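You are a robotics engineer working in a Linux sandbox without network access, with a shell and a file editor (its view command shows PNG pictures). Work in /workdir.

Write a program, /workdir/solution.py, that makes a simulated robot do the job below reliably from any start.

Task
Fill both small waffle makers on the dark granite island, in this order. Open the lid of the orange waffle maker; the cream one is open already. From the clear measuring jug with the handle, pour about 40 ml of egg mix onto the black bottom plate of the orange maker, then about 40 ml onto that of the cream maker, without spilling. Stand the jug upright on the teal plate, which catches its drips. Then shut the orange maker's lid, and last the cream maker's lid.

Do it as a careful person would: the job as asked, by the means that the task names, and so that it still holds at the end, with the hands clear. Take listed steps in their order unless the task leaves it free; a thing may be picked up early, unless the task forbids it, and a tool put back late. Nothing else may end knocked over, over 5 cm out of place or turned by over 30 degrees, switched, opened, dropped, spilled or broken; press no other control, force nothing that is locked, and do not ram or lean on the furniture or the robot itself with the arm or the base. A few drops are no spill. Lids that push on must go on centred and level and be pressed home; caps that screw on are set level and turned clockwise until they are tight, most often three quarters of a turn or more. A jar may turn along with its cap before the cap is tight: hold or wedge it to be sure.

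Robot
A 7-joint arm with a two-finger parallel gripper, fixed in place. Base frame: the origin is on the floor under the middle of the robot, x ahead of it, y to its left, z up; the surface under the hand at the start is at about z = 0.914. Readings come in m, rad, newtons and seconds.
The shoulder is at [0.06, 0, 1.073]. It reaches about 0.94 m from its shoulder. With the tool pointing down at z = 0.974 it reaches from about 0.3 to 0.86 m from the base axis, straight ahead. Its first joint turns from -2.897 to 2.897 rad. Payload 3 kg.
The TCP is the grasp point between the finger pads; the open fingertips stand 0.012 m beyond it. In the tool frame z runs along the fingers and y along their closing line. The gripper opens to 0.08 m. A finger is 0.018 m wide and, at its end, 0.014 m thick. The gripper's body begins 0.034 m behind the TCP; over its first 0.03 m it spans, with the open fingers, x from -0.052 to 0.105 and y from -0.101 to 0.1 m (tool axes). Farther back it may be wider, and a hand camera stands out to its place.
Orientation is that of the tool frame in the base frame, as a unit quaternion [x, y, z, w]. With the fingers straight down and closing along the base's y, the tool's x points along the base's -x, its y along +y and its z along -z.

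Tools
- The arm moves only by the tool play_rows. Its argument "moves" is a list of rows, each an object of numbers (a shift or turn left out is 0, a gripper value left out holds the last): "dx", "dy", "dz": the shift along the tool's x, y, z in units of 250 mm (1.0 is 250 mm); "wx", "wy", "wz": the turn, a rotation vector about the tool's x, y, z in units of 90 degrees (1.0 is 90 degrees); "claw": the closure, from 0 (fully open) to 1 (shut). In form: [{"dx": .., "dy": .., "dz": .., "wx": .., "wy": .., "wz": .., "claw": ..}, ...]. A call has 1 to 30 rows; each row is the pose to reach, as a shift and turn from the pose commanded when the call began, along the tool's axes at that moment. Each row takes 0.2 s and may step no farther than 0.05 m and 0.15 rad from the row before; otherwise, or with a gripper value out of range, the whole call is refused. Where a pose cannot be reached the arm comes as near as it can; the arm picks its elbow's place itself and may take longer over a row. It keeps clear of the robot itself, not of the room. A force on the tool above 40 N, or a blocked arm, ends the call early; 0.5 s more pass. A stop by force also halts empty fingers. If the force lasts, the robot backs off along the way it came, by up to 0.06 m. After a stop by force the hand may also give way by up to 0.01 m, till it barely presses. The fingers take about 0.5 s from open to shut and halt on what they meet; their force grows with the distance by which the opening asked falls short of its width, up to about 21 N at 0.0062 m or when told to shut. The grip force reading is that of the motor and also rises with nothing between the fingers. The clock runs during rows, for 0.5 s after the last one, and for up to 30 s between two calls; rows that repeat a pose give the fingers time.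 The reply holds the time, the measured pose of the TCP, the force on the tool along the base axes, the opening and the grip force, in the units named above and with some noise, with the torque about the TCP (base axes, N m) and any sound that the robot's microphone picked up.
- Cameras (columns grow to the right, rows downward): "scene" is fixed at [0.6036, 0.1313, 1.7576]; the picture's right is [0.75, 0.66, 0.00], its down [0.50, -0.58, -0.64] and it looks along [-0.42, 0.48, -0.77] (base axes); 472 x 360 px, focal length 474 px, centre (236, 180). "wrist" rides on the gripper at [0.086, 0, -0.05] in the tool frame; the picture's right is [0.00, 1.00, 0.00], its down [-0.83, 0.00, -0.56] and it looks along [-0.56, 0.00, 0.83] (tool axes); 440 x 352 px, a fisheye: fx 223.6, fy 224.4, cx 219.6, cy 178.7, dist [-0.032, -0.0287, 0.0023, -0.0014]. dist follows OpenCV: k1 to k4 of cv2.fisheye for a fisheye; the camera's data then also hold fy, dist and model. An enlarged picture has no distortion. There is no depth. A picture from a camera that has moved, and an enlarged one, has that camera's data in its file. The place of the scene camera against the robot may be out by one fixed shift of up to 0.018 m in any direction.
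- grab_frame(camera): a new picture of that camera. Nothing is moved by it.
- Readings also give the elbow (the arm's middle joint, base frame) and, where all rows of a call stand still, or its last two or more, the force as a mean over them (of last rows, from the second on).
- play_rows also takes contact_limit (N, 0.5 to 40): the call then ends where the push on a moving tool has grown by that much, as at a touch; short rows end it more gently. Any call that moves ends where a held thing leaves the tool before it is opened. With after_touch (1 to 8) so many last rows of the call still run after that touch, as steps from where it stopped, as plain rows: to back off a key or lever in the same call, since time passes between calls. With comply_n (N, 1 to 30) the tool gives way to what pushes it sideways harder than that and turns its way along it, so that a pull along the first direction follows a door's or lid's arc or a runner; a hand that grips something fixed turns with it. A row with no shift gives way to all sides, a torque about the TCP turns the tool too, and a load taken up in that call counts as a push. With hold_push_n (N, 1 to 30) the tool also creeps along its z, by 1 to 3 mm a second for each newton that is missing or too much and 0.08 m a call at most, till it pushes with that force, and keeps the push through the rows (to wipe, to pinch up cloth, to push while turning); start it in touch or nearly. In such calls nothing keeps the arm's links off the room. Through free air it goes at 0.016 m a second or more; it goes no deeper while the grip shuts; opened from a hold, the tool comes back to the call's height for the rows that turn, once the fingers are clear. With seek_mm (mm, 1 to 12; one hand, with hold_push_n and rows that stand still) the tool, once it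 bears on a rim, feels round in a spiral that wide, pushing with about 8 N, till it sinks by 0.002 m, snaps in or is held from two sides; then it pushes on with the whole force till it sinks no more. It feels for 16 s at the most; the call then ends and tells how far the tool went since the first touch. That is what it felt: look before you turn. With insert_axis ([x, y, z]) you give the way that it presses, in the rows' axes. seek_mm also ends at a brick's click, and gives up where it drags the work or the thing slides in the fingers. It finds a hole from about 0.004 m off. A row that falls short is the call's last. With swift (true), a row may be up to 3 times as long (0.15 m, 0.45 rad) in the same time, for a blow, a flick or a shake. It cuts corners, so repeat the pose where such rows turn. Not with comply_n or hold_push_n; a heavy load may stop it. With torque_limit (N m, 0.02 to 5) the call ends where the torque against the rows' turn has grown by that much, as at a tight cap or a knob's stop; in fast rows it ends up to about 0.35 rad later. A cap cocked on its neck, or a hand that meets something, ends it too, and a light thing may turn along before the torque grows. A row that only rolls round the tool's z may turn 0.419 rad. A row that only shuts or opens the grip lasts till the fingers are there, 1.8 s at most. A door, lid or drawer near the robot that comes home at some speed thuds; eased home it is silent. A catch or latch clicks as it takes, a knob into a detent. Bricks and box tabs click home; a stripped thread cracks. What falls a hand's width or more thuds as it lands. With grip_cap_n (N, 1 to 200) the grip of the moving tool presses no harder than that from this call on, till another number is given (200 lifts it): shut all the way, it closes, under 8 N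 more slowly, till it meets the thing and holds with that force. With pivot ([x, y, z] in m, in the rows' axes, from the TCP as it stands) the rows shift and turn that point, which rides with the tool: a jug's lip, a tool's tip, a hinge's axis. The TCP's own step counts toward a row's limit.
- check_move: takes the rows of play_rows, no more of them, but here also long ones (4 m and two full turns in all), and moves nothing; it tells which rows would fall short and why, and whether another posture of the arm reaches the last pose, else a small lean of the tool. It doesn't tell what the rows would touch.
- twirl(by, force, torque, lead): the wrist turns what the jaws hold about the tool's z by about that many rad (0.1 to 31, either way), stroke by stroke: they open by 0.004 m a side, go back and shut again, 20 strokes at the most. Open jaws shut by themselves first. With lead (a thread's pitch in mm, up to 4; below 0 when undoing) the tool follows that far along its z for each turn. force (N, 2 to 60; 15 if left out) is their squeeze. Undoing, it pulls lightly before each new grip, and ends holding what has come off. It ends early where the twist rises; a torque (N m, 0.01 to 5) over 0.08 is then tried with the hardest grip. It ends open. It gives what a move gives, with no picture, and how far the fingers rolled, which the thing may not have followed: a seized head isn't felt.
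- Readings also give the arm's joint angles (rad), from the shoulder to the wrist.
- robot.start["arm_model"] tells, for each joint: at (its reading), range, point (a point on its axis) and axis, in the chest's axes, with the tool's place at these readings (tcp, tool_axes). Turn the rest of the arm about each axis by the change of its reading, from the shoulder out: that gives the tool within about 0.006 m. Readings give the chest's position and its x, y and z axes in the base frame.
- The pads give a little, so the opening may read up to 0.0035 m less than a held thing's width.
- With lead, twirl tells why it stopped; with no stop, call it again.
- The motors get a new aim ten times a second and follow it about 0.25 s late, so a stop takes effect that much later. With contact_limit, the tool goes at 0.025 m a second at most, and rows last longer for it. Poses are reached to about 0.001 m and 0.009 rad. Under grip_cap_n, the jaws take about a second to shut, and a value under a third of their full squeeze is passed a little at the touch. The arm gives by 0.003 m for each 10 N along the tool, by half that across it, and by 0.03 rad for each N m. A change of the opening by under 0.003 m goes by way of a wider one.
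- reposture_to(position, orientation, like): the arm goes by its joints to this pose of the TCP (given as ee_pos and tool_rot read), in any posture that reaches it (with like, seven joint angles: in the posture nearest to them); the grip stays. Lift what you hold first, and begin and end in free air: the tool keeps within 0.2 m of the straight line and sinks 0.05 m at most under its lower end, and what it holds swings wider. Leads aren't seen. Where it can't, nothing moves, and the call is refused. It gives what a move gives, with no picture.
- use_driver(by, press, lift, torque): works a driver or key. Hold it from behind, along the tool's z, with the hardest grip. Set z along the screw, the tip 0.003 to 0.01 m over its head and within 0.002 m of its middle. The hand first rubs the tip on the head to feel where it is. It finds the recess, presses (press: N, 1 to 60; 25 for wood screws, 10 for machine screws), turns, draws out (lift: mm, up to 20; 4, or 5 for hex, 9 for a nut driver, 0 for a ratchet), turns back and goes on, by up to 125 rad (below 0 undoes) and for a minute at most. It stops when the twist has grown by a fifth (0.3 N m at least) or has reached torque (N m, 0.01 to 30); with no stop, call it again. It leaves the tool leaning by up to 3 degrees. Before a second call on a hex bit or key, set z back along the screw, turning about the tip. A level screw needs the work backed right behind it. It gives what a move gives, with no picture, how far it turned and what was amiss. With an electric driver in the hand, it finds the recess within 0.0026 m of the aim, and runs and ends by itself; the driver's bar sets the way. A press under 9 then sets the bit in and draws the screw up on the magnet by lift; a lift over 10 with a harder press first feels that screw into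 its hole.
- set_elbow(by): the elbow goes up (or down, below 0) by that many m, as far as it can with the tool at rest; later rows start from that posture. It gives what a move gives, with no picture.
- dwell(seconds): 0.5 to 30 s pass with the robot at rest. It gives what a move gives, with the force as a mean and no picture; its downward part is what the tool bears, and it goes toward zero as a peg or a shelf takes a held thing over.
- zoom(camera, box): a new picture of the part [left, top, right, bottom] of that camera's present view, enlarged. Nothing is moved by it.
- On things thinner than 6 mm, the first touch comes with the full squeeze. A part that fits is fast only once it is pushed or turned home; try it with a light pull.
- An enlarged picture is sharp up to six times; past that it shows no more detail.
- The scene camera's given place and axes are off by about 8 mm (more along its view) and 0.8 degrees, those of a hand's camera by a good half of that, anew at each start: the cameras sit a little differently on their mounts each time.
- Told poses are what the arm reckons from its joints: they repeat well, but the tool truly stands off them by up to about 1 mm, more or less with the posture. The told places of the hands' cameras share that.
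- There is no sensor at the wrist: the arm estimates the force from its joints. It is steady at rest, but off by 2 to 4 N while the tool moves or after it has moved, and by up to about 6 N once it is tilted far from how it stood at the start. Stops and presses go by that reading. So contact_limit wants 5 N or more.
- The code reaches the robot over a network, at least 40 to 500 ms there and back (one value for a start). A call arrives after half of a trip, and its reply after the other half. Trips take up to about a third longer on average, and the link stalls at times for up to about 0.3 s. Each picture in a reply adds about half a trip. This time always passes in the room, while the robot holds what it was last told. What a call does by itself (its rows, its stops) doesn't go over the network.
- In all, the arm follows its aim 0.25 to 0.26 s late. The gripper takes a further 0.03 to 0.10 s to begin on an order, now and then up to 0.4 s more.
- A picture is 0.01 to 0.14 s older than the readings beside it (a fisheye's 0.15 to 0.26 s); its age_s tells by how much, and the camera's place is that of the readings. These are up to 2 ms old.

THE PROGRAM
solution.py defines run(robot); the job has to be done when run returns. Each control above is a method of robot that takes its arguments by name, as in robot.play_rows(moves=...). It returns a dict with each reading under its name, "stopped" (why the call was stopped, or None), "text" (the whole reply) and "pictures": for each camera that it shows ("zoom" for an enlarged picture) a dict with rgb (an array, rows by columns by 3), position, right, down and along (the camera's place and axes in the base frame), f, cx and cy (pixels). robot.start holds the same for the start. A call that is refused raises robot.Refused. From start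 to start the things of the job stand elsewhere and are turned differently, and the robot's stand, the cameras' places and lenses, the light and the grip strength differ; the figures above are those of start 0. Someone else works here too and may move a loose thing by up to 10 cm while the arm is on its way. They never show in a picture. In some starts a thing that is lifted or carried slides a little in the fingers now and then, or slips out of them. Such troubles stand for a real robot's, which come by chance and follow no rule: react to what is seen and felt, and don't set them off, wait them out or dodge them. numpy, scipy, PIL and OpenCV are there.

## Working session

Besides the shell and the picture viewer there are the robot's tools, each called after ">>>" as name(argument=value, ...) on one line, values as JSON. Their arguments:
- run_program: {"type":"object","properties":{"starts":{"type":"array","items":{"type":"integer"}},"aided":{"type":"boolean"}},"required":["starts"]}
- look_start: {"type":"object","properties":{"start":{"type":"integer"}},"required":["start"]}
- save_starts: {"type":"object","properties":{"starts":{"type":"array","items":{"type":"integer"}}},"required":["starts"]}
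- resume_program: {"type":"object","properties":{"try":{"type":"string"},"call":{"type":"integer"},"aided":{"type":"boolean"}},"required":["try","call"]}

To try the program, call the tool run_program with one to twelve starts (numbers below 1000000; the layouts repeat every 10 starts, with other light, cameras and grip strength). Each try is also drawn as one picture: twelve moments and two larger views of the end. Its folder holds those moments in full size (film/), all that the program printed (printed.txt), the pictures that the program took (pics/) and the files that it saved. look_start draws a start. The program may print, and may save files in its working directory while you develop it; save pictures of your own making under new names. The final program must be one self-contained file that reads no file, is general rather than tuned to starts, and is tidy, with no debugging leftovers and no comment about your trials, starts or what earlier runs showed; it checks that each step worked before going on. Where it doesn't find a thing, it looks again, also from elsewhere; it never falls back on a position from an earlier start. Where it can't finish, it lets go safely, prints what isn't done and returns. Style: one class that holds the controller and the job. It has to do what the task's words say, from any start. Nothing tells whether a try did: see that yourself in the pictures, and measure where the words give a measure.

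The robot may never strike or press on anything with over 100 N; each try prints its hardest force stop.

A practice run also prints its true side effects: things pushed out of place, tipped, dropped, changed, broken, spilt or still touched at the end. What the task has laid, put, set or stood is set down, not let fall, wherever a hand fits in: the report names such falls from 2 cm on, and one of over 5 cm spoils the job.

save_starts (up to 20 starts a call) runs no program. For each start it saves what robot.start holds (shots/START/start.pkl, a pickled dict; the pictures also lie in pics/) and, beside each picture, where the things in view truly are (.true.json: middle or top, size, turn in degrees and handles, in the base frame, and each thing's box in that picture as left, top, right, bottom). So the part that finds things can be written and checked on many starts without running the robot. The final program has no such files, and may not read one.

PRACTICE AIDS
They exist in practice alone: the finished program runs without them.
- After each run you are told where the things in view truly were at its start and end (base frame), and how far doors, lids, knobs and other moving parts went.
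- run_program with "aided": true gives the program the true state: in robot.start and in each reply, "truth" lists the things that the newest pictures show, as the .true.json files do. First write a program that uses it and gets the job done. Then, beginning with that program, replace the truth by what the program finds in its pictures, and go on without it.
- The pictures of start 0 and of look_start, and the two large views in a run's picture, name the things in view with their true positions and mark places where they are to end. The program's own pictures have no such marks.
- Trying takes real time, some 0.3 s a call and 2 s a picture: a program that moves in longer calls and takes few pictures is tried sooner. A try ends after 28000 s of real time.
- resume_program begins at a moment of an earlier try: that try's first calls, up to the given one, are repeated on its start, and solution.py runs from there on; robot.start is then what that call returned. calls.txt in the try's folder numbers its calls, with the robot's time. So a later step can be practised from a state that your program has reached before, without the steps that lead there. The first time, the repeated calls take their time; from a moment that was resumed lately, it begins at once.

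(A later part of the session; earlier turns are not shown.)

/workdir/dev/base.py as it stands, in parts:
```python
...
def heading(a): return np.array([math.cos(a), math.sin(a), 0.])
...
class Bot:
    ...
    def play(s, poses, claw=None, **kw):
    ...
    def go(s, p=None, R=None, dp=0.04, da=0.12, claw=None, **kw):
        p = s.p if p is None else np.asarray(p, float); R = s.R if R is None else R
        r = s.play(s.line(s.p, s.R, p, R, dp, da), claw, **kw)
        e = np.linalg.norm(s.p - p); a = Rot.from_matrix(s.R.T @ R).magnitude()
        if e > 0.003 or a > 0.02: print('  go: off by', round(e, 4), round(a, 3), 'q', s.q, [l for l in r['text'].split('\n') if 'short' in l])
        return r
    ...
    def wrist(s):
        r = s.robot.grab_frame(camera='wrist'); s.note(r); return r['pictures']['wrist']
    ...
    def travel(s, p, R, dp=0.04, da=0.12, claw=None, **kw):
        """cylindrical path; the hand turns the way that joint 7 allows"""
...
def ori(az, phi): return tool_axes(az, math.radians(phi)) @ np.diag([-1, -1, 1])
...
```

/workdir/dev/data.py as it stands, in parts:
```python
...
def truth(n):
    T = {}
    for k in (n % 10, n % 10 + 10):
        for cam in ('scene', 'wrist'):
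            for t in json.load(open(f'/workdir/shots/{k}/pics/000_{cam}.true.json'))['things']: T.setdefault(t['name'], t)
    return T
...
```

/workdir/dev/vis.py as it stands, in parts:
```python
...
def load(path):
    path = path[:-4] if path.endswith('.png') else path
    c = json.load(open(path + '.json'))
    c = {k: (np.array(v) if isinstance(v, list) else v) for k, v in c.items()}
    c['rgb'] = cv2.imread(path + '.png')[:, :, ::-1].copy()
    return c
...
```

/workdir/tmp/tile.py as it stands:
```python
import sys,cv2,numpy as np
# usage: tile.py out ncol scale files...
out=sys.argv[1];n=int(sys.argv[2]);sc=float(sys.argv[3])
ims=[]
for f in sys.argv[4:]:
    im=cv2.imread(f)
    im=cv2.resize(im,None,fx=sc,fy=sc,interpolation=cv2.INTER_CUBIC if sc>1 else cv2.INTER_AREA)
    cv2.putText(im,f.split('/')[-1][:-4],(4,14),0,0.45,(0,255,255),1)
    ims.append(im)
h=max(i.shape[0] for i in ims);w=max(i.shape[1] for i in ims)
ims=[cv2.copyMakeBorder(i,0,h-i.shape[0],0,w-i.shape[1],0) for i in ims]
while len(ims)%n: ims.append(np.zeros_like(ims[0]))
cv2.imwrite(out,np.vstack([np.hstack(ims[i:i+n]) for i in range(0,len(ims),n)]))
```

```bash
cd /workdir && cat dev/p0_head.py && cat dev/data.py && cat dev/vis.py && cat tmp/vol.py
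```

```text
"""Fill two waffle makers from a measuring jug, park the jug on the teal plate, shut both lids."""
import math
from collections import namedtuple

import cv2
import numpy as np
from scipy import ndimage
from scipy.optimize import least_squares
from scipy.spatial.transform import Rotation

rad = math.radians
UP = np.array([0.0, 0.0, 1.0])
COUNTER = 0.914


def heading(angle):
    return np.array([math.cos(angle), math.sin(angle), 0.0])


def bearing(v):
    return math.atan2(v[1], v[0])


def wrap(angle):
    return (angle + math.pi) % (2 * math.pi) - math.pi


def turn(vector):
    return Rotation.from_rotvec(vector).as_matrix()


def at_height(p, z):
    return np.array([p[0], p[1], z])


def apart(a, b):
    """Distance in the plane of the counter."""
    return math.hypot(a[0] - b[0], a[1] - b[1])


class Picture:
    """An image with its camera. 'mount' corrects the told camera: shift and turn in its own axes."""

    def __init__(self, data, mount=None):
        self.data = data
        self.rgb = np.asarray(data['rgb'], np.float32)
        self.grey = self.rgb.mean(axis=2)
        self.size = np.array(self.grey.shape[::-1])
        self.focal = np.array([data['f'], data.get('fy', data['f'])])
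        self.dist = np.array(data['dist']) if 'dist' in data else None
        self.centre = np.array([data['cx'], data['cy']]) - 0.5
        self.axes = Rotation.from_matrix(np.column_stack([data['right'], data['down'], data['along']])).as_matrix()
        self.eye = np.array(data['position'], float)
        if mount is not None:
            self.eye = self.eye + self.axes @ mount[:3]
            self.axes = self.axes @ turn(mount[3:])

    def pixels(self, points):
        v = (np.asarray(points) - self.eye) @ self.axes
        if self.dist is None:
            return self.centre + self.focal * v[..., :2] / np.maximum(v[..., 2:], 1e-6)
        off = np.maximum(np.hypot(v[..., 0], v[..., 1]), 1e-9)
        angle = np.minimum(np.arctan2(off, v[..., 2]), 1.3)
        bent = angle * np.polyval([*self.dist[::-1], 1.0], angle ** 2)
        return self.centre + self.focal * v[..., :2] * (bent / off)[..., None]

    def rays(self, pixels):
        xy = (np.asarray(pixels, float) - self.centre) / self.focal
        if self.dist is not None:
            flat = cv2.fisheye.undistortPoints(xy.reshape(-1, 1, 2), np.eye(3), self.dist)
            xy = flat.reshape(xy.shape)
        return np.concatenate([xy, np.ones_like(xy[..., :1])], axis=-1) @ self.axes.T

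    def on_level(self, pixels, z):
        """Where the rays of these pixels meet the level z."""
        d = self.rays(pixels)
        return self.eye + d * (z - self.eye[2]) / np.minimum(d[..., 2:], -1e-3)

    def shows(self, pixels, margin=1):
        inside = np.all((pixels >= margin) & (pixels <= self.size - 1 - margin), axis=-1)
        if self.dist is not None:
            inside &= np.linalg.norm((pixels - self.centre) / self.focal, axis=-1) < 0.95
        return inside

    def sample(self, image, pixels):
        return ndimage.map_coordinates(image, [pixels[..., 1], pixels[..., 0]], order=1, mode='nearest')

    def plan(self, image, middle, half, step):
        """The level through 'middle' seen from above: image (columns along x), seen mask, and each cell's place."""
        ticks = np.arange(-round(half / step), round(half / step) + 1) * step
        places = middle + np.stack([*np.meshgrid(ticks, ticks), np.zeros((len(ticks),) * 2)], axis=-1)
        pixels = self.pixels(places).astype(np.float32)
        return cv2.remap(image, pixels[..., 0], pixels[..., 1], cv2.INTER_CUBIC), self.shows(pixels), places


def band_pass(image, fine, coarse):
    return cv2.GaussianBlur(image, (0, 0), fine) - cv2.GaussianBlur(image, (0, 0), coarse)


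def peak_shift(before, peak, after):
    """Sub-sample place of a maximum from its two neighbours."""
    return 0.5 * (before - after) / np.minimum(before - 2 * peak + after, -1e-9)


def granite_matches(a, b, middle, reach):
    """Pixel pairs of two pictures that show the same specks of the counter."""
    step, half = 0.0015, 11
    plans = []
    for picture in (a, b):
        image, seen, places = picture.plan(picture.rgb, middle, 0.36, step)
        grey = np.maximum(image.mean(axis=2), 0)
        steep = np.linalg.norm(places - picture.eye, axis=-1) < 1.75 * (picture.eye[2] - COUNTER)
        stone = seen & steep & (np.ptp(image, axis=2) < 0.25 * grey + 14) & (grey < 150)
        stone = cv2.erode(stone.astype(np.uint8), np.ones((2 * half + 1,) * 2, np.uint8))
        plans.append((band_pass(np.log(grey + 15), 0.8, 5), stone))
    (first, stone_a), (second, stone_b) = plans
    wide = half + reach
    pairs = []
    for row in range(wide, len(first) - wide, 10):
        for col in range(wide, len(first) - wide, 10):
            if not (stone_a[row, col] and stone_b[row, col]):
                continue
            score = cv2.matchTemplate(second[row - wide:row + wide + 1, col - wide:col + wide + 1],
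                                      first[row - half:row + half + 1, col - half:col + half + 1],
                                      cv2.TM_CCOEFF_NORMED)
            _, best, _, (x, y) = cv2.minMaxLoc(score)
            if best > 0.7 and 0 < x < 2 * reach and 0 < y < 2 * reach:
                shift = [x - reach + peak_shift(*score[y, x - 1:x + 2]), y - reach + peak_shift(*score[y - 1:y + 2, x]), 0]
                pairs.append((a.pixels(places[row, col]), b.pixels(places[row, col] + step * np.array(shift))))
    return np.array(pairs).reshape(-1, 2, 2)


def calibrate_mount(frames, middle):
    """How the wrist camera sits on its mount, from the counter's pattern in several frames.

    Returns the correction and the number of specks that agree with it.
    """
    mount, agreeing = np.zeros(6), 0
    spread = np.array([0.004] * 3 + [0.008] * 3)
    for reach, tolerance in ((16, 0.002), (4, 0.0006)):
        pictures = [Picture(frame, mount) for frame in frames]
        links = [(i, j, granite_matches(pictures[i], pictures[j], middle, reach))
                 for i in range(len(frames)) for j in range(i)]
        links = [link for link in links if len(link[2])]
        if not links:
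            break

        def gaps(m):
            views = [Picture(frame, m) for frame in frames]
            return np.concatenate([(views[i].on_level(px[:, 0], COUNTER) - views[j].on_level(px[:, 1], COUNTER))[:, :2]
                                   for i, j, px in links])

        mount = least_squares(lambda m: np.r_[gaps(m).ravel() / tolerance, 0.5 * m / spread], mount,
                              loss='cauchy', x_scale=spread).x
        agreeing = int(np.sum(np.linalg.norm(gaps(mount), axis=1) < 0.0012))
    return mount, agreeing
import sys, glob, json, time
sys.path.insert(0, '/workdir/dev')
import vis
from vis import load
import numpy as np
def truth(n):
    T = {}
    for k in (n % 10, n % 10 + 10):
        for cam in ('scene', 'wrist'):
            for t in json.load(open(f'/workdir/shots/{k}/pics/000_{cam}.true.json'))['things']: T.setdefault(t['name'], t)
    return T
def pics(run, kind):
    return [load(p) for p in sorted(glob.glob(f'/workdir/runs/{run}/pics/*_{kind}.png'))]
def lib():
    g = {}
    for p in sorted(glob.glob('/workdir/dev/p[0-9]*.py')): exec(compile(open(p).read(), p, 'exec'), g)
    return g
import cv2, math, pickle
def grid_view(P, o, ex, ey, xr, yr, res, gain=1.0, grid=0.01):
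    xs = np.arange(xr[0], xr[1] - 1e-9, res); ys = np.arange(yr[1], yr[0] + 1e-9, -res)
    X = np.asarray(o) + xs[None, :, None] * np.asarray(ex) + ys[:, None, None] * np.asarray(ey)
    u = P.pixels(X).astype(np.float32)
    im = (cv2.remap(P.rgb[:, :, ::-1].copy(), u[..., 0], u[..., 1], cv2.INTER_CUBIC) * gain).clip(0, 255).astype(np.uint8)
    if grid:
        for x in np.arange(math.ceil(xr[0] / grid), xr[1] / grid):
            for y in np.arange(math.ceil(yr[0] / grid), yr[1] / grid):
                px = (int(round((x * grid - xr[0]) / res)), int(round((yr[1] - y * grid) / res)))
                cv2.circle(im, px, 2 if (x % 5 == 0 and y % 5 == 0) else 1, (0, 255, 0) if (x % 5 == 0 or y % 5 == 0) else (255, 255, 0), -1)
            cv2.putText(im, '%d' % round(x * grid * 100), (int((x * grid - xr[0]) / res) - 5, 12), 0, 0.4, (0, 255, 255), 1)
        for y in np.arange(math.ceil(yr[0] / grid), yr[1] / grid):
            cv2.putText(im, '%d' % round(y * grid * 100), (2, int((yr[1] - y * grid) / res) + 4), 0, 0.4, (0, 255, 255), 1)
    return im
def tile(ims, n, path='/workdir/tmp/a.png'):
    h = max(i.shape[0] for i in ims); w = max(i.shape[1] for i in ims)
    ims = [cv2.copyMakeBorder(i, 0, h - i.shape[0], 0, w - i.shape[1], 0) for i in ims]
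    while len(ims) % n: ims.append(np.zeros_like(ims[0]))
    cv2.imwrite(path, np.vstack([np.hstack(ims[i:i + n]) for i in range(0, len(ims), n)]))
import json, cv2, numpy as np, math, pickle, glob
np.set_printoptions(precision=4, suppress=True, linewidth=160)
def load(path):
    path = path[:-4] if path.endswith('.png') else path
    c = json.load(open(path + '.json'))
    c = {k: (np.array(v) if isinstance(v, list) else v) for k, v in c.items()}
    c['rgb'] = cv2.imread(path + '.png')[:, :, ::-1].copy()
    return c
def project(c, P):
    P = np.asarray(P, float)
    v = (P - c['position']) @ np.array([c['right'], c['down'], c['along']]).T
    if 'dist' in c:
        r = np.hypot(v[..., 0], v[..., 1]); th = np.arctan2(r, v[..., 2]); k = c['dist']
        td = th * (1 + k[0] * th**2 + k[1] * th**4 + k[2] * th**6 + k[3] * th**8) / np.maximum(r, 1e-9)
        return np.stack([c['cx'] + c['f'] * td * v[..., 0], c['cy'] + c['fy'] * td * v[..., 1]], -1)
    return np.stack([c['cx'] + c['f'] * v[..., 0] / v[..., 2], c['cy'] + c['f'] * v[..., 1] / v[..., 2]], -1)
def rectify(c, o, ex, ey, xr, yr, res, grid=0.01):
    xs = np.arange(xr[0], xr[1], res); ys = np.arange(yr[1], yr[0], -res)
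    P = np.asarray(o) + xs[None, :, None] * np.asarray(ex) + ys[:, None, None] * np.asarray(ey)
    u = (project(c, P) - 0.5).astype(np.float32)
    im = cv2.remap(c['rgb'][:, :, ::-1], u[..., 0], u[..., 1], cv2.INTER_CUBIC)
    if grid:
        for x in np.arange(math.ceil(xr[0] / grid), xr[1] / grid):
            for y in np.arange(math.ceil(yr[0] / grid), yr[1] / grid):
                px = (int(round((x * grid - xr[0]) / res)), int(round((yr[1] - y * grid) / res)))
                cv2.circle(im, px, 2 if (x % 5 == 0 and y % 5 == 0) else 1, (0, 255, 0) if (x % 5 == 0 or y % 5 == 0) else (255, 255, 0), -1)
            cv2.putText(im, '%d' % round(x * grid * 100), (int((x * grid - xr[0]) / res) - 5, 12), 0, 0.4, (0, 255, 255), 1)
        for y in np.arange(math.ceil(yr[0] / grid), yr[1] / grid):
            cv2.putText(im, '%d' % round(y * grid * 100), (2, int((yr[1] - y * grid) / res) + 4), 0, 0.4, (0, 255, 255), 1)
    return im
def heading(a): return np.array([math.cos(a), math.sin(a), 0.])
Z = np.array([0, 0, 1.])
def ray(c, u):
    x = (u[0] - c['cx']) / c['f']; y = (u[1] - c['cy']) / c.get('fy', c['f'])
    if 'dist' in c:
        x, y = cv2.fisheye.undistortPoints(np.array([[[x, y]]]), np.eye(3), c['dist'])[0, 0]
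    d = x * c['right'] + y * c['down'] + c['along']
    return d / np.linalg.norm(d)
def tri(obs):
    A = np.zeros((3, 3)); b = np.zeros(3)
    for c, u in obs:
        d = ray(c, u); M = np.eye(3) - np.outer(d, d); A += M; b += M @ c['position']
    return np.linalg.solve(A, b)
import numpy as np, math
r0,r1,zb,H=0.0465,0.056,0.003,0.145
g=np.arange(-0.07,0.07,0.001)+0.0005; zs=np.arange(zb,H,0.001)+0.0005
X,Y,Zz=np.meshgrid(g,g,zs,indexing='ij')
R=r0+(r1-r0)*(Zz-zb)/(H-zb)
m=np.hypot(X,Y)<R
X,Y,Zz=X[m],Y[m],Zz[m]
print('total',m.sum()/1000)
for L in (0.02,0.022,0.024,0.026): print(L,(Zz<L).sum()/1000)
for th in range(60,90,2):
    t=math.radians(th); hgt=X*math.sin(t)+Zz*math.cos(t)
    lip=-r1*math.sin(t)+H*math.cos(t)
    k=hgt<lip
    print(th,k.sum()/1000,X[k].mean().round(4),Zz[k].mean().round(4))
```

View /workdir/start0/pics/000_scene.png

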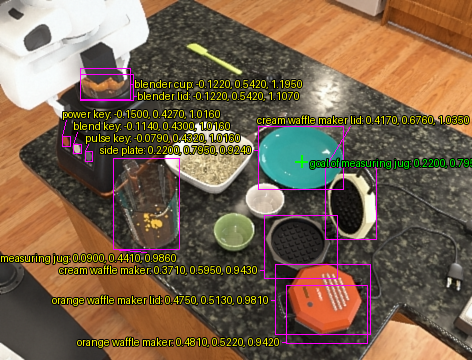

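```bash
cd /workdir && cat dev/e7.py && cat dev/e5.py && cat dev/e6.py && python3 -c "
import sys; sys.path.insert(0,'dev')
from data import *
T=truth(0)
for k,v in T.items(): print(k,{a:b for a,b in v.items() if a not in('name','box')})
"; ls runs/009_start0/pics runs/009_start0; cat runs/009_start0/printed.txt | head -30
```

```text
def run(robot):
    b = Bot(robot)
    for p, az in (([0.42, 0.0, 1.35], -15), ([0.38, 0.2, 1.35], 5), ([0.35, -0.2, 1.35], -45)):
        b.travel(p, ori(math.radians(az), -65))
        b.play([(b.p, b.R)] * 2)
        print(b.q, b.p)
        b.wrist()
def run(robot):
    b = Bot(robot); b.claw = 1.0
    b.wrist()
    j = b.truth['measuring jug']; c = np.array(j['centre']); hd = np.array(j['handles'][0])
    az = math.radians(j['yaw'] + 180); h = heading(az)
    th = math.radians(j['tilt'])
    def axes(th): return -h * math.cos(th) + Z * math.sin(th), h * math.sin(th) + Z * math.cos(th)
    er, ez = axes(th)
    lip = c + er * (-0.068 - 0.0145) + ez * (0.145 - 0.0725)
    lip_t = b.R.T @ (lip - b.p); R0 = b.R.copy(); ax = np.cross(Z, h)
    print('lip in tool', lip_t)
    pc = np.array([0.370, 0.495, 0.965]) + 0.0115 * heading(math.radians(-120))
    def pose(t, height):
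        R = rotvec(ax * (math.radians(t) - th)) @ R0
        return pc - 0.012 * h + height * Z - R @ lip_t, R
    b.go(*pose(50, 0.12), dp=0.02, da=0.04)
    b.go(*pose(64, 0.05), dp=0.01, da=0.03)
    b.wrist(); print(jug_state(b))
    for t in (68, 70, 72, 73, 74, 75, 76):
        b.go(*pose(t, 0.035), dp=0.01, da=0.01)
        robot.dwell(seconds=2)
        b.wrist(); b.szoom(pc + 0.02 * Z - 0.04 * h, 0.25); print(t, b.r['time'], jug_state(b), b.r['text'].split('\n')[-1], b.q)
    b.go(*pose(60, 0.07), dp=0.01, da=0.03)
    b.wrist(); b.szoom(pc, 0.15)
    print(b.truth)
def run(robot):
    b = Bot(robot)
    T = b.truth
    def above(P, az, z, phi=20, back=0.0):
        R = ori(az, phi)
        eye = np.array([P[0], P[1], z]) + back * heading(az)
        b.travel(eye - R @ CAM_P, R)
        b.play([(b.p, b.R)] * 2)
    b.go(np.array([b.p[0], b.p[1], 1.36]))
    O = np.array(T['orange waffle maker']['centre']); C = np.array(T['cream waffle maker']['centre'])
    J = np.array(T['measuring jug']['centre']); P = np.array(T['side plate']['centre'])
    fa = math.radians(T['orange waffle maker']['yaw']); f = heading(fa)
    M = (O + C) / 2
    above(M + 0.06 * f, b.arm_az(M) - math.pi, 1.36, 5)
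    b.wrist(); b.wzoom(O + 0.04 * Z, 0.22); b.wzoom(C + 0.04 * Z, 0.25)
    above(O, b.arm_az(O) - math.pi / 2, 1.27, 15)
    b.wrist(); b.wzoom(O + 0.04 * Z, 0.22)
    above(C + 0.03 * f, b.arm_az(C) - 0.5, 1.28, 20)
    b.wrist(); b.wzoom(C + 0.02 * Z, 0.18); b.wzoom(P, 0.3)
    b.go(np.array([b.p[0], b.p[1], 1.34]))
    above(J, b.arm_az(J) - math.pi / 2, 1.40, 15)
    b.wrist(); b.wzoom(J + 0.07 * Z, 0.24)
    above(J, b.arm_az(J) - math.pi / 2, 1.30, 0, 0.22)
    b.wrist(); b.wzoom(J, 0.24); b.wzoom(J - 0.06 * Z, 0.13)
    pickle.dump(b.truth, open('truth.pkl', 'wb'))
orange waffle maker lid {'centre': [0.475, 0.513, 0.981], 'handles': [[0.426, 0.446, 0.98]], 'moves': 'turns', 'axis': [-0.81, 0.59, 0.0], 'pivot': [0.518, 0.573, 0.966], 'now': -0.0, 'shut_open': [0.0, 102.0]}
measuring jug {'centre': [0.09, 0.441, 0.986], 'size': [0.173, 0.12, 0.145], 'yaw': 162.0, 'tilt': 0, 'foot_top_z': [0.914, 1.059], 'handles': [[0.014, 0.466, 0.994]]}
orange waffle maker {'centre': [0.481, 0.522, 0.942], 'size': [0.145, 0.122, 0.057], 'yaw': -126.0, 'tilt': 0, 'foot_top_z': [0.914, 0.971]}
cream waffle maker {'centre': [0.371, 0.595, 0.943], 'size': [0.145, 0.122, 0.057], 'yaw': -120.0, 'tilt': 0, 'foot_top_z': [0.914, 0.971]}
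side plate {'centre': [0.22, 0.795, 0.924], 'size': [0.2, 0.197, 0.02], 'yaw': 180.0, 'tilt': 0, 'foot_top_z': [0.914, 0.934]}
cream waffle maker lid {'centre': [0.417, 0.676, 1.035], 'handles': [[0.425, 0.689, 1.116]], 'moves': 'turns', 'axis': [-0.87, 0.5, 0.0], 'pivot': [0.402, 0.649, 0.966], 'now': 102.0, 'shut_open': [0.0, 102.0]}
blender cup {'centre': [-0.122, 0.542, 1.195], 'size': [0.097, 0.097, 0.175], 'yaw': -176.0, 'tilt': 180, 'foot_top_z': [1.108, 1.283]}
blender lid {'centre': [-0.122, 0.542, 1.107], 'size': [0.107, 0.107, 0.038], 'yaw': -176.0, 'tilt': 180, 'foot_top_z': [1.088, 1.126]}
pulse key {'centre': [-0.079, 0.432, 1.016], 'handles': [[-0.078, 0.43, 1.017]], 'moves': 'slides', 'axis': [-0.06, 0.91, -0.4], 'now': -0.0, 'shut_open': [0.0, 0.002]}
blend key {'centre': [-0.114, 0.43, 1.016], 'handles': [[-0.114, 0.427, 1.017]], 'moves': 'slides', 'axis': [-0.06, 0.91, -0.4], 'now': -0.0, 'shut_open': [0.0, 0.002]}
power key {'centre': [-0.15, 0.427, 1.016], 'handles': [[-0.15, 0.425, 1.017]], 'moves': 'slides', 'axis': [-0.06, 0.91, -0.4], 'now': -0.0, 'shut_open': [0.0, 0.002]}
blender base {'centre': [-0.125, 0.521, 1.02], 'size': [0.186, 0.229, 0.212], 'yaw': -176.0, 'tilt': 0, 'foot_top_z': [0.914, 1.126]}
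square white bowl {'centre': [0.08, 0.635, 0.945], 'size': [0.165, 0.165, 0.061], 'yaw': -172.0, 'tilt': 0, 'foot_top_z': [0.914, 0.975]}
runs/009_start0:
calls.txt
film
film.png
pics
printed.txt
solution.py
truth.pkl

runs/009_start0/pics:
000_scene.json
000_scene.png
000_wrist.json
000_wrist.png
004_wrist.json
004_wrist.png
006_zoom.json
006_zoom.png
007_zoom.json
007_zoom.png
011_wrist.json
011_wrist.png
012_zoom.json
012_zoom.png
015_wrist.json
015_wrist.png
016_zoom.json
016_zoom.png
017_zoom.json
017_zoom.png
022_wrist.json
022_wrist.png
023_zoom.json
023_zoom.png
027_wrist.json
027_wrist.png
028_zoom.json
028_zoom.png
029_zoom.json
029_zoom.png
  travel: off by 0.0743 0.179 q [ 1.061  0.644 -0.007  0.457  0.026  2.112  0.255] ['out of reach, approached as far as the arm can: row 10 (row 10: the arm is stretched; short by 0.036 m and 0.087 rad)']
```

```bash
cd /workdir && python3 tmp/tile.py tmp/a.png 3 1 runs/009_start0/pics/*_wrist.png
```

```text
(no output)
```

View /workdir/tmp/a.png

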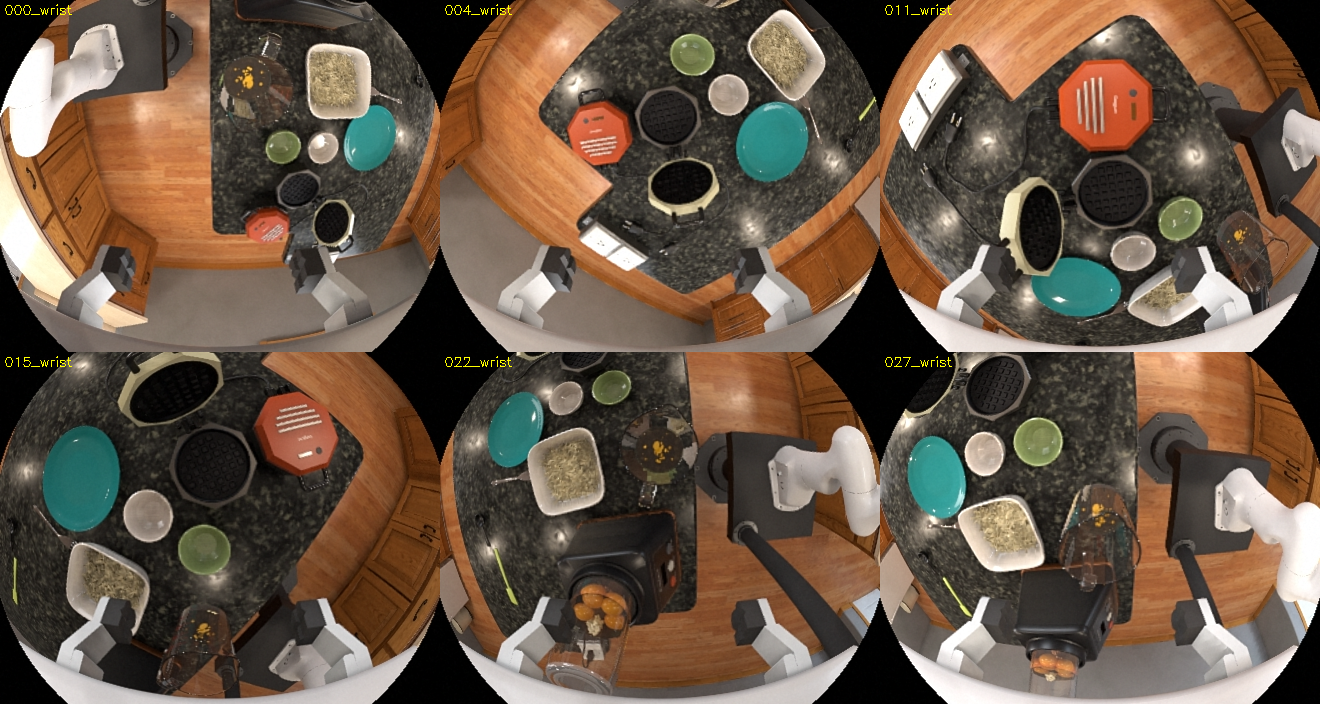

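```bash
cd /workdir && cat dev/e1.py; cat runs/002_start0/printed.txt | cut -c1-260 | head -60
```

```text
def run(robot):
    b = Bot(robot)
    for w in (1.0, -1.0):
        print(robot.check_move(moves=[{'wz': w * k * 0.2} for k in range(1, 20)])['text'][:300])
    j = b.truth['measuring jug']; c = np.array(j['centre']); yaw = math.radians(j['yaw'])
    ax = c - 0.018 * heading(yaw)
    b.go(np.array([0.42, 0.02, 1.3]))
    for az, look, d in [(45, 0, 0.3), (45, 40, 0.3), (45, 80, 0.26), (45, 88, 0.26), (75, 80, 0.28), (110, 70, 0.28), (135, 60, 0.28), (135, 30, 0.3)]:
        az = math.radians(az); look = math.radians(look)
        v = heading(az) * math.sin(look) - Z * math.cos(look)
        eye = c - v * d
        if look < 0.1:
            p, R = b.cam_pose(eye + [0, 0, 0.02], az, math.radians(25))
        else:
            p, R = b.cam_pose(eye, az, min(look, math.radians(70)))
        print(az, look, p)
        b.go(p, R)
        b.wzoom(c, 0.22)
        print(b.q, b.r.get("joints allow a turn about the tool's z of"))
<class 'list'> [{'name': 'orange waffle maker lid', 'centre': [0.475, 0.513, 0.981], 'handles': [[0.426, 0.446, 0.98]], 'moves': 'turns', 'axis': [-0.81, 0.59, 0.0], 'pivot': [0.518, 0.573, 0.966], 'now': -0.0, 'shut_open': [0.0, 102.0]}, {'name': 'measuring j
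dict_keys(['stopped', 'text', 'time', 'ee_pos', 'tool_rot', 'ft_force', 'ft_torque', 'finger_gap', 'grip_force', 'joint angles', 'elbow', 'chest position', 'chest axes', 'truth', 'pictures', 'arm_model'])
3.00 times; it has an f, cx and cy of its own
{'position': array([0.6036, 0.1313, 1.7576]), 'right': array([0.7538, 0.6571, 0.    ]), 'down': array([ 0.5046, -0.5789, -0.6405]), 'along': array([-0.4209,  0.4828, -0.768 ]), 'f': 1421.9, 'cx': 494.0, 'cy': 120.0, 'age_s': 0.084, 'rgb': (360, 472, 3)}
1.80 times; it has an f, cx and cy of its own
{'position': array([0.6036, 0.1313, 1.7576]), 'right': array([0.7538, 0.6571, 0.    ]), 'down': array([ 0.5046, -0.5789, -0.6405]), 'along': array([-0.4209,  0.4828, -0.768 ]), 'f': 853.2, 'cx': 75.8, 'cy': 54.0, 'age_s': 0.039, 'rgb': (360, 472, 3)}
3.79 times; it has an f, cx and cy of its own
{'position': array([0.6036, 0.1313, 1.7576]), 'right': array([0.7538, 0.6571, 0.    ]), 'down': array([ 0.5046, -0.5789, -0.6405]), 'along': array([-0.4209,  0.4828, -0.768 ]), 'f': 1796.1, 'cx': -101.3, 'cy': -284.2, 'age_s': 0.039, 'rgb': (360, 472, 3)}
4.24 times; it has an f, cx and cy of its own
{'position': array([0.6036, 0.1313, 1.7576]), 'right': array([0.7538, 0.6571, 0.    ]), 'down': array([ 0.5046, -0.5789, -0.6405]), 'along': array([-0.4209,  0.4828, -0.768 ]), 'f': 2007.4, 'cx': -268.0, 'cy': 84.7, 'age_s': 0.08, 'rgb': (360, 472, 3)}
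2.51 times; it has an f, cx and cy of its own
{'position': array([0.0371, 0.3763, 1.3937]), 'right': array([2.1e-03, 1.0e+00, 8.0e-04]), 'down': array([ 0.8269, -0.0022,  0.5624]), 'along': array([ 5.624e-01, -6.000e-04, -8.269e-01]), 'f': 562.0, 'cx': 85.5, 'cy': 550.8, 'age_s': 0.228, 'rgb': (440, 440, 
time: 2.0
ee_pos: [0.1137, 0.3767, 1.3428]
tool_rot: [0.0, 1.0, 0.0, 0.001]
ft_force: [-1.5, -1.3, 0.9]
ft_torque: [0.15, -0.43, 0.09]
finger_gap: 0.08
grip_force: 0.0
joint angles: [1.262, -0.468, 0.113, 1.833, 0.051, 1.773, 1.374]
elbow: [0.0299, -0.063, 1.3919]
joints allow a turn about the tool's z of: [0.0, -5.585]
chest position: [0.0, 0.0, 1.073]
chest axes: [[1.0, 0.0, 0.0], [0.0, 1.0, 0.0], [0.0, 0.0, 1.0]]
dict_keys(['stopped', 'text', 'time', 'ee_pos', 'tool_rot', 'ft_force', 'ft_torque', 'finger_gap', 'grip_force', 'joint angles', 'elbow', "joints allow a turn about the tool's z of", 'chest position', 'chest axes', 'truth', 'pictures'])
dict_keys([])
{'stopped': None, 'text': 'would fall short: row 2 (row 2: the arm is stretched; short by 0.301 m and 0.0 rad; no clear posture reaches the last pose from here)', 'would fall short': 'row 2 (row 2: the arm is stretched; short by 0.301 m and 0.0 rad; no clear p
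time: 3.8
ee_pos: [0.1138, 0.3767, 1.343]
tool_rot: [0.0, 1.0, 0.0, 0.0]
ft_force: [-1.3, -1.7, 0.5]
mean force: [-1.27, -1.55, 0.46]
ft_torque: [0.23, -0.38, 0.1]
finger_gap: 0.08
grip_force: 0.1
joint angles: [1.262, -0.468, 0.113, 1.833, 0.051, 1.773, 1.374]
elbow: [0.0299, -0.063, 1.3919]
chest position: [0.0, 0.0, 1.073]
chest axes: [[1.0, 0.0, 0.0], [0.0, 1.0, 0.0], [0.0, 0.0, 1.0]]
taken
dict_keys(['stopped', 'text', 'taken', 'truth', 'pictures'])
['Refused', 'start']
```

```bash
cd /workdir && cat dev/e3.py; cat runs/006_start9/printed.txt | cut -c1-260 | head -40; cat runs/006_start9/solution.py | sed -n '/^def run/,$p'
```

```text
def jug_state(b):
    j = b.truth['measuring jug']
    return j['centre'], j['yaw'], j['tilt'], j['handles'], j['foot_top_z']
def run(robot):
    b = Bot(robot)
    j = b.truth['measuring jug']; c = np.array(j['centre']); yaw = math.radians(j['yaw'])
    h = heading(yaw); ax = c - 0.0145 * h; ax[2] = 0.914
    r, z = 0.091, 0.120
    def ori(phi): return tool_axes(yaw + math.pi, math.radians(phi)) @ np.diag([-1, -1, 1])
    R = ori(0)
    p = ax + r * h + z * Z
    b.go(np.array([b.p[0], b.p[1], 1.25]))
    b.go(p + 0.12 * Z, R, claw=0.4)
    b.go(p + 0.03 * Z, R, claw=0.4)
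    b.go(p, R, dp=0.01)
    b.go(claw=1.0); print('gap', b.r['finger_gap'], b.r['grip_force'], b.r['ft_force'], b.r['ft_torque'])
    for dz in (0.02, 0.04, 0.06, 0.08, 0.1):
        b.go(p + dz * Z + 0.2 * dz * h, R, dp=0.003)
        b.wrist(); print(dz, jug_state(b), b.r['ft_force'], b.r['ft_torque'], b.r['finger_gap'])
    robot.dwell(seconds=20)
    b.szoom(c + 0.05 * Z, 0.35); print('dwell', jug_state(b))
    p = p + 0.1 * Z + 0.05 * h
    for phi in (15, 30, 15, 0, 30):
        b.go(p, ori(phi), da=0.03)
        b.wrist(); print(phi, jug_state(b), b.r['ft_force'], b.r['ft_torque'], b.r['finger_gap'])
    robot.dwell(seconds=20)
    b.szoom(c + 0.05 * Z, 0.35); print('dwell', jug_state(b))
  go: off by 0.0095 0.126 q [-0.349 -0.833  0.942  2.531  1.049  1.005  2.072] ["out of reach, approached as far as the arm can: row 19 (row 19: the arm would meet the robot's body; short by 0.01 m and 0.122 rad)"]
gap 0.0496 9.9 [-0.3, -1.2, 1.4]
15.9 [0.481, 0.423, 0.943] 0.0496 [-1.3, -1.0, -1.6]
Traceback (most recent call last):
  File "solution.py", line 110, in run
    b.play([(hp(a), ori(fa + math.pi, 25 - a * 0.3)) for a in np.linspace(a0, a0 + 34, 11)[1:]])
    ~~~~~~^^^^^^^^^^^^^^^^^^^^^^^^^^^^^^^^^^^^^^^^^^^^^^^^^^^^^^^^^^^^^^^^^^^^^^^^^^^^^^^^^^^^^^
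  File "solution.py", line 48, in play
    r = s.take(s.robot.play_rows(moves=rows, **kw))
               ~~~~~~~~~~~~~~~~~^^^^^^^^^^^^^^^^^^
Refused: row 1 steps farther than a row can; nothing moved
def run(robot):
    b = Bot(robot)
    lid = b.truth['orange waffle maker lid']; mk = b.truth['orange waffle maker']
    fa = math.radians(mk['yaw']); f = heading(fa); piv = np.array(lid['pivot'])
    def hp(a):
        a = math.radians(a); n = f * math.cos(a) + Z * math.sin(a); u = -f * math.sin(a) + Z * math.cos(a)
        return piv + 0.154 * n + 0.014 * u
    R = ori(fa + math.pi, 25)
    b.go(np.array([b.p[0], b.p[1], 1.25]))
    b.go(hp(0) - 0.12 * R[:, 2], R)
    b.wzoom(hp(0), 0.12)
    b.go(hp(0), R, dp=0.015)
    b.wrist()
    b.go(claw=1.0, grip_cap_n=10); print('gap', b.r['finger_gap'], b.r['grip_force'], b.r['ft_force'])
    for a0 in (0, 34, 68):
        b.play([(hp(a), ori(fa + math.pi, 25 - a * 0.3)) for a in np.linspace(a0, a0 + 34, 11)[1:]])
        b.wrist(); print(b.truth['orange waffle maker lid']['now'], b.truth['orange waffle maker']['centre'], b.r['finger_gap'], b.r['ft_force'])
    b.go(claw=0.0, grip_cap_n=200)
    b.go(b.p + 0.08 * Z)
    b.wrist(); print(b.truth['orange waffle maker lid']['now'])
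    j = b.truth['measuring jug']; c = np.array(j['centre']); yaw = math.radians(j['yaw'])
    h = heading(yaw); ax = c - 0.0145 * h; ax[2] = 0.914
    r, z = 0.091, 0.118
    R = ori(yaw + math.pi, 0)
    p = ax + r * h + z * Z
    b.go(p + 0.12 * Z, R, claw=0.4)
    b.go(p + 0.03 * Z, R, claw=0.4)
    b.go(p, R, dp=0.01)
    b.go(claw=1.0); print('gap', b.r['finger_gap'], b.r['grip_force'], b.r['ft_force'], b.r['ft_torque'])
    b.go(p + 0.06 * Z, R, dp=0.004)
    b.go(p + 0.14 * Z, R, dp=0.01)
    mk = b.truth['cream waffle maker']; fa = math.radians(mk['yaw']); f = heading(fa)
    pc = np.array(mk['centre']) + 0.0115 * f; pc[2] = 0.965
    p = pc + 0.2 * f; p[2] = 1.18
    b.go(p, ori(math.radians(120), 0), dp=0.02, da=0.06)
    b.go(p, ori(fa + math.pi, 0), dp=0.02, da=0.06)
    b.wrist(); print(jug_state(b), b.q)
    b.go(p, ori(fa + math.pi, 40), dp=0.02, da=0.03)
    b.wrist(); print(jug_state(b), b.q)
    b.go(p, ori(fa + math.pi, 10), dp=0.02, da=0.03)
    b.wrist(); print(jug_state(b), b.q)
```

```bash
cd /workdir && cat > dev/e8.py <<'EOF'
def run(robot):
    b = Bot(robot)
    b.go(np.array([b.p[0], b.p[1], 1.36]))
    b.travel(np.array([0.35, 0.42, 1.25]), ori(math.radians(50), 15)); b.wrist()
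    def show(name):
        b.wrist(); m = b.truth[name + ' waffle maker']
        print(name, b.truth[name + ' waffle maker lid']['now'], m['centre'], m['yaw'], m['tilt'], 'gap', b.r['finger_gap'], b.r['grip_force'], 'F', b.r['ft_force'], b.r['ft_torque'], b.q)
    def frame(name):
        lid = b.truth[name + ' waffle maker lid']; mk = b.truth[name + ' waffle maker']
        fa = math.radians(mk['yaw']); f = heading(fa); piv = np.array(lid['pivot'])
        def pose(a):
            t = math.radians(a); n = f * math.cos(t) + Z * math.sin(t); u = -f * math.sin(t) + Z * math.cos(t)
            return piv + 0.153 * n + 0.014 * u, ori(fa + math.pi, 45 - a * 0.4)
        return pose
    pose = frame('orange')
    p, R = pose(0)
    b.travel(p - 0.10 * R[:, 2], R)
    b.go(p, R, dp=0.015); show('orange')
    b.go(claw=1.0, grip_cap_n=14); show('orange')
    for a0 in range(0, 100, 10):
        b.play([pose(a) for a in np.linspace(a0, a0 + 10, 4)[1:]] + [pose(a0 + 10)]); print(a0 + 10, end=' '); show('orange')
    b.go(claw=0.0); show('orange')
    b.go(b.p - 0.05 * b.R[:, 2]); show('orange')
    pose = frame('cream')
    p, R = pose(102)
    b.travel(p - 0.05 * R[:, 2], R)
    b.go(p, R, dp=0.015); show('cream')
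    b.go(claw=1.0); show('cream')
    for a0 in range(102, 40, -20):
        b.play([pose(a) for a in np.linspace(a0, a0 - 20, 7)[1:]] + [pose(a0 - 20)]); print(a0 - 20, end=' '); show('cream')
    b.go(claw=0.0); show('cream')
    b.go(b.p - 0.05 * b.R[:, 2]); show('cream')
EOF
cat dev/base.py dev/e8.py > solution.py
```

```text
(no output)
```

>>> run_program(starts=[0], aided=true)

```text
start 0: the program ran to its end; ended at 54 s after 50 calls; force stops 0; side effects: none; picture: runs/012_start0/film.png
truly, at the start (base frame, m): orange waffle maker lid middle [0.475, 0.513, 0.981], turned to -0.0 degrees (shut 0.0, open 102.0); measuring jug middle [0.09, 0.441, 0.986], turned 162.0 degrees; orange waffle maker middle [0.481, 0.522, 0.942], turned -126.0 degrees; cream waffle maker middle [0.371, 0.595, 0.943], turned -120.0 degrees; side plate middle [0.22, 0.795, 0.924], turned 180.0 degrees; cream waffle maker lid middle [0.417, 0.676, 1.035], turned to 102.0 degrees (shut 0.0, open 102.0); blender cup middle [-0.122, 0.542, 1.195], turned -176.0 degrees; blender lid middle [-0.122, 0.542, 1.107], turned -176.0 degrees; pulse key middle [-0.079, 0.432, 1.016], slid to -0.0 (shut 0.0, open 0.002); blend key middle [-0.114, 0.43, 1.016], slid to -0.0 (shut 0.0, open 0.002); power key middle [-0.15, 0.427, 1.016], slid to -0.0 (shut 0.0, open 0.002)
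truly, at the end (base frame, m): orange waffle maker lid middle [0.542, 0.602, 1.035], turned to 102.0 degrees (shut 0.0, open 102.0); measuring jug middle [0.09, 0.441, 0.986], turned 162.0 degrees; orange waffle maker middle [0.485, 0.528, 0.943], turned -127.0 degrees; cream waffle maker middle [0.374, 0.597, 0.942], turned -119.0 degrees; side plate middle [0.22, 0.795, 0.924], turned 180.0 degrees; cream waffle maker lid middle [0.368, 0.587, 0.981], turned to -0.0 degrees (shut 0.0, open 102.0); green pinch bowl middle [0.25, 0.525, 0.935], turned -180.0 degrees; white pinch bowl middle [0.247, 0.628, 0.935], turned 180.0 degrees; square white bowl middle [0.08, 0.635, 0.945], turned -172.0 degrees; orange waffle maker cord middle [0.535, 0.73, 0.919]; cream waffle maker cord middle [0.443, 0.813, 0.919]; fork middle [0.09, 0.808, 0.925], turned -92.0 degrees; orange waffle maker plug middle [0.63, 0.748, 0.924], turned -160.0 degrees; blender lid middle [-0.122, 0.542, 1.107], turned -176.0 degrees; blender base middle [-0.125, 0.521, 1.02], turned -176.0 degrees
truly, parts that move: orange waffle maker lid turns from 0 (shut) to 102 (open) degrees: -0 at the start, -0 to 102 on the way, 102 at the end; cream waffle maker lid turns from 0 (shut) to 102 (open) degrees: 102 at the start, -0 to 102 on the way, -0 at the end; pulse key slides from 0 (shut) to 2 (open) mm: -0 at the start, -0 to -0 on the way, -0 at the end; blend key slides from 0 (shut) to 2 (open) mm: -0 at the start, -0 to -0 on the way, -0 at the end; power key slides from 0 (shut) to 2 (open) mm: -0 at the start, -0 to -0 on the way, -0 at the end
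[0.481, 0.522, 0.943] -127.0 1 gap 0.0496 12.5 F [-0.1, -0.8, -5.2] [0.32, -0.45, -0.09] [-0.016  0.485  1.084  1.672 -0.522  0.969 -2.889]
80 orange 84.1 [0.481, 0.522, 0.943] -128.0 1 gap 0.0496 12.6 F [-1.6, -0.5, -3.3] [-0.02, -0.49, 0.02] [ 0.148  0.6    1.004  1.45  -0.572  1.147 -2.89 ]
90 orange 95.1 [0.481, 0.522, 0.944] -128.0 1 gap 0.0496 13.0 F [-0.5, 0.9, -0.7] [0.02, -0.35, 0.01] [ 0.318  0.738  0.932  1.175 -0.606  1.335 -2.922]
100 orange 102.0 [0.485, 0.528, 0.943] -127.0 1 gap 0.0496 12.1 F [-1.4, -1.6, -4.0] [-0.14, -0.43, 0.11] [ 0.545  0.923  0.845  0.763 -0.653  1.555 -2.997]
orange 102.0 [0.485, 0.528, 0.943] -127.0 0 gap 0.08 0.1 F [-0.9, -2.1, 0.3] [0.01, -0.39, 0.03] [ 0.545  0.923  0.845  0.763 -0.653  1.555 -2.997]
  go: off by 0.0146 0.005 q [ 0.709  0.993  0.738  0.443 -0.627  1.716 -3.077] ['out of reach, approached as far as the arm can: row 2 (row 2: the arm is stretched; short by 0.015 m and 0.0 rad)']
orange 102.0 [0.485, 0.528, 0.943] -127.0 0 gap 0.08 0.1 F [-0.4, -1.7, 0.2] [0.26, -0.25, -0.25] [ 0.709  0.993  0.738  0.443 -0.627  1.716 -3.077]
  travel: off by 0.1183 0.089 q [ 0.813  0.913  0.377  0.513 -0.305  1.658 -3.103] ['out of reach, approached as far as the arm can: row 1 (row 1: the arm is stretched; short by 0.011 m and 0.017 rad)']
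cream 102.0 [0.375, 0.598, 0.943] -113.0 0 gap 0.08 0.0 F [-1.0, -0.8, -0.5] [0.23, -0.44, -0.14] [ 0.935  0.911  0.401  0.625 -0.325  1.567 -3.025]
cream 102.0 [0.376, 0.602, 0.943] -119.0 0 gap 0.0496 12.5 F [-2.2, 1.0, -1.5] [-0.01, -0.4, -0.15] [ 0.932  0.908  0.403  0.63  -0.323  1.566 -3.025]
82 cream 82.5 [0.376, 0.602, 0.943] -119.0 1 gap 0.0496 12.7 F [0.3, 1.0, -6.6] [0.1, 0.06, -0.09] [ 0.719  0.466  0.478  1.41  -0.253  1.112 -2.967]
62 cream 62.3 [0.374, 0.601, 0.943] -117.0 1 gap 0.0496 12.4 F [-1.3, 2.1, -2.1] [0.05, -0.09, -0.03] [ 0.611  0.213  0.513  1.84  -0.166  0.771 -2.997]
42 cream 41.9 [0.374, 0.601, 0.944] -117.0 1 gap 0.0496 12.6 F [-1.0, 2.3, -3.1] [0.05, -0.31, -0.22] [ 0.572  0.056  0.522  2.169 -0.103  0.428 -3.023]
22 cream 21.3 [0.374, 0.598, 0.943] -119.0 2 gap 0.0493 12.7 F [0.9, -1.5, -0.9] [0.1, -0.05, 0.05] [ 0.565  0.024  0.497  2.398 -0.265  0.093 -2.871]
cream -0.0 [0.374, 0.597, 0.942] -119.0 0 gap 0.08 0.1 F [0.6, -0.9, -1.4] [0.03, -0.24, 0.11] [ 0.567  0.024  0.497  2.396 -0.264  0.094 -2.873]
cream -0.0 [0.374, 0.597, 0.942] -119.0 0 gap 0.08 0.0 F [-0.3, 0.0, -2.7] [0.13, -0.34, 0.0] [ 0.637 -0.152  0.473  2.468  0.099  0.178 -3.152]
```

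```bash
cd /workdir && head -14 runs/012_start0/printed.txt | cut -c1-220; python3 -c "
import pickle
s=pickle.load(open('shots/0/start.pkl','rb')); m=s['arm_model']
for k in m: print(k, m[k])
"
```

```text
orange -0.0 [0.481, 0.522, 0.942] -126.0 0 gap 0.08 0.1 F [-0.4, -2.4, -1.2] [0.14, -0.43, 0.09] [ 0.73   0.154  0.094  2.531 -0.23  -0.328 -3.016]
orange -0.0 [0.481, 0.522, 0.942] -126.0 0 gap 0.0496 13.6 F [-0.5, -1.6, -1.6] [0.0, -0.68, -0.07] [ 0.73   0.154  0.093  2.529 -0.23  -0.328 -3.016]
10 orange 10.3 [0.481, 0.522, 0.943] -127.0 0 gap 0.0496 12.8 F [0.1, -2.2, -2.5] [0.2, -0.35, -0.17] [ 0.222  0.099  0.56   2.463 -0.536 -0.131 -2.77 ]
20 orange 20.5 [0.481, 0.522, 0.943] -127.0 0 gap 0.0496 12.7 F [-1.1, -1.4, -1.7] [-0.11, -0.32, -0.02] [-0.473  0.133  1.302  2.403 -0.417  0.072 -2.899]
30 orange 31.5 [0.481, 0.522, 0.943] -127.0 0 gap 0.0496 12.9 F [-2.9, -1.9, -3.8] [0.32, -0.57, -0.06] [-0.574  0.164  1.438  2.309 -0.368  0.244 -2.941]
40 orange 41.6 [0.481, 0.523, 0.943] -127.0 0 gap 0.0496 13.3 F [-4.1, -1.1, -0.8] [0.07, -0.45, -0.24] [-0.461  0.206  1.36   2.18  -0.379  0.436 -2.937]
50 orange 52.3 [0.481, 0.523, 0.943] -127.0 0 gap 0.0496 12.3 F [-1.1, -2.4, -2.7] [0.29, -0.18, -0.19] [-0.316  0.286  1.258  2.03  -0.421  0.616 -2.918]
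60 orange 62.8 [0.481, 0.522, 0.943] -128.0 0 gap 0.0496 12.4 F [-0.9, -2.4, -3.3] [-0.02, -0.38, -0.04] [-0.164  0.379  1.162  1.864 -0.476  0.789 -2.896]
70 orange 73.8 [0.481, 0.522, 0.943] -127.0 1 gap 0.0496 12.5 F [-0.1, -0.8, -5.2] [0.32, -0.45, -0.09] [-0.016  0.485  1.084  1.672 -0.522  0.969 -2.889]
80 orange 84.1 [0.481, 0.522, 0.943] -128.0 1 gap 0.0496 12.6 F [-1.6, -0.5, -3.3] [-0.02, -0.49, 0.02] [ 0.148  0.6    1.004  1.45  -0.572  1.147 -2.89 ]
90 orange 95.1 [0.481, 0.522, 0.944] -128.0 1 gap 0.0496 13.0 F [-0.5, 0.9, -0.7] [0.02, -0.35, 0.01] [ 0.318  0.738  0.932  1.175 -0.606  1.335 -2.922]
100 orange 102.0 [0.485, 0.528, 0.943] -127.0 1 gap 0.0496 12.1 F [-1.4, -1.6, -4.0] [-0.14, -0.43, 0.11] [ 0.545  0.923  0.845  0.763 -0.653  1.555 -2.997]
orange 102.0 [0.485, 0.528, 0.943] -127.0 0 gap 0.08 0.1 F [-0.9, -2.1, 0.3] [0.01, -0.39, 0.03] [ 0.545  0.923  0.845  0.763 -0.653  1.555 -2.997]
  go: off by 0.0146 0.005 q [ 0.709  0.993  0.738  0.443 -0.627  1.716 -3.077] ['out of reach, approached as far as the arm can: row 2 (row 2: the arm is stretched; short by 0.015 m and 0.0 rad)']
at [1.25978, -0.46147, 0.09721, 1.82841, 0.04381, 1.77273, 1.3556]
range [[-2.86234, 2.86234], [-1.72788, 1.72788], [-2.86234, 2.86234], [0.10472, 3.03687], [-2.86234, 2.86234], [-0.57596, 3.12414], [-3.64774, 2.07694]]
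point [[0.06, 0.0, 0.0], [0.06, 0.0, 0.0], [0.0169, -0.134, 0.2829], [0.0318, -0.0615, 0.3195], [0.105, 0.2907, 0.4772], [0.105, 0.2907, 0.4772], [0.1238, 0.3766, 0.3702]]
axis [[0.0, 0.0, 1.0], [-0.952, 0.306, 0.0], [-0.1363, -0.4239, 0.8954], [-0.9741, 0.2218, -0.0432], [0.2091, 0.9571, 0.2004], [-0.9769, 0.2135, -0.0004], [0.0003, -0.0002, -1.0]]
slides [False, False, False, False, False, False, False]
tcp [0.1239, 0.3766, 0.2702]
tool_axes [[-1.0, -0.0001, -0.0003], [-0.0001, 1.0, -0.0002], [0.0003, -0.0002, -1.0]]
```

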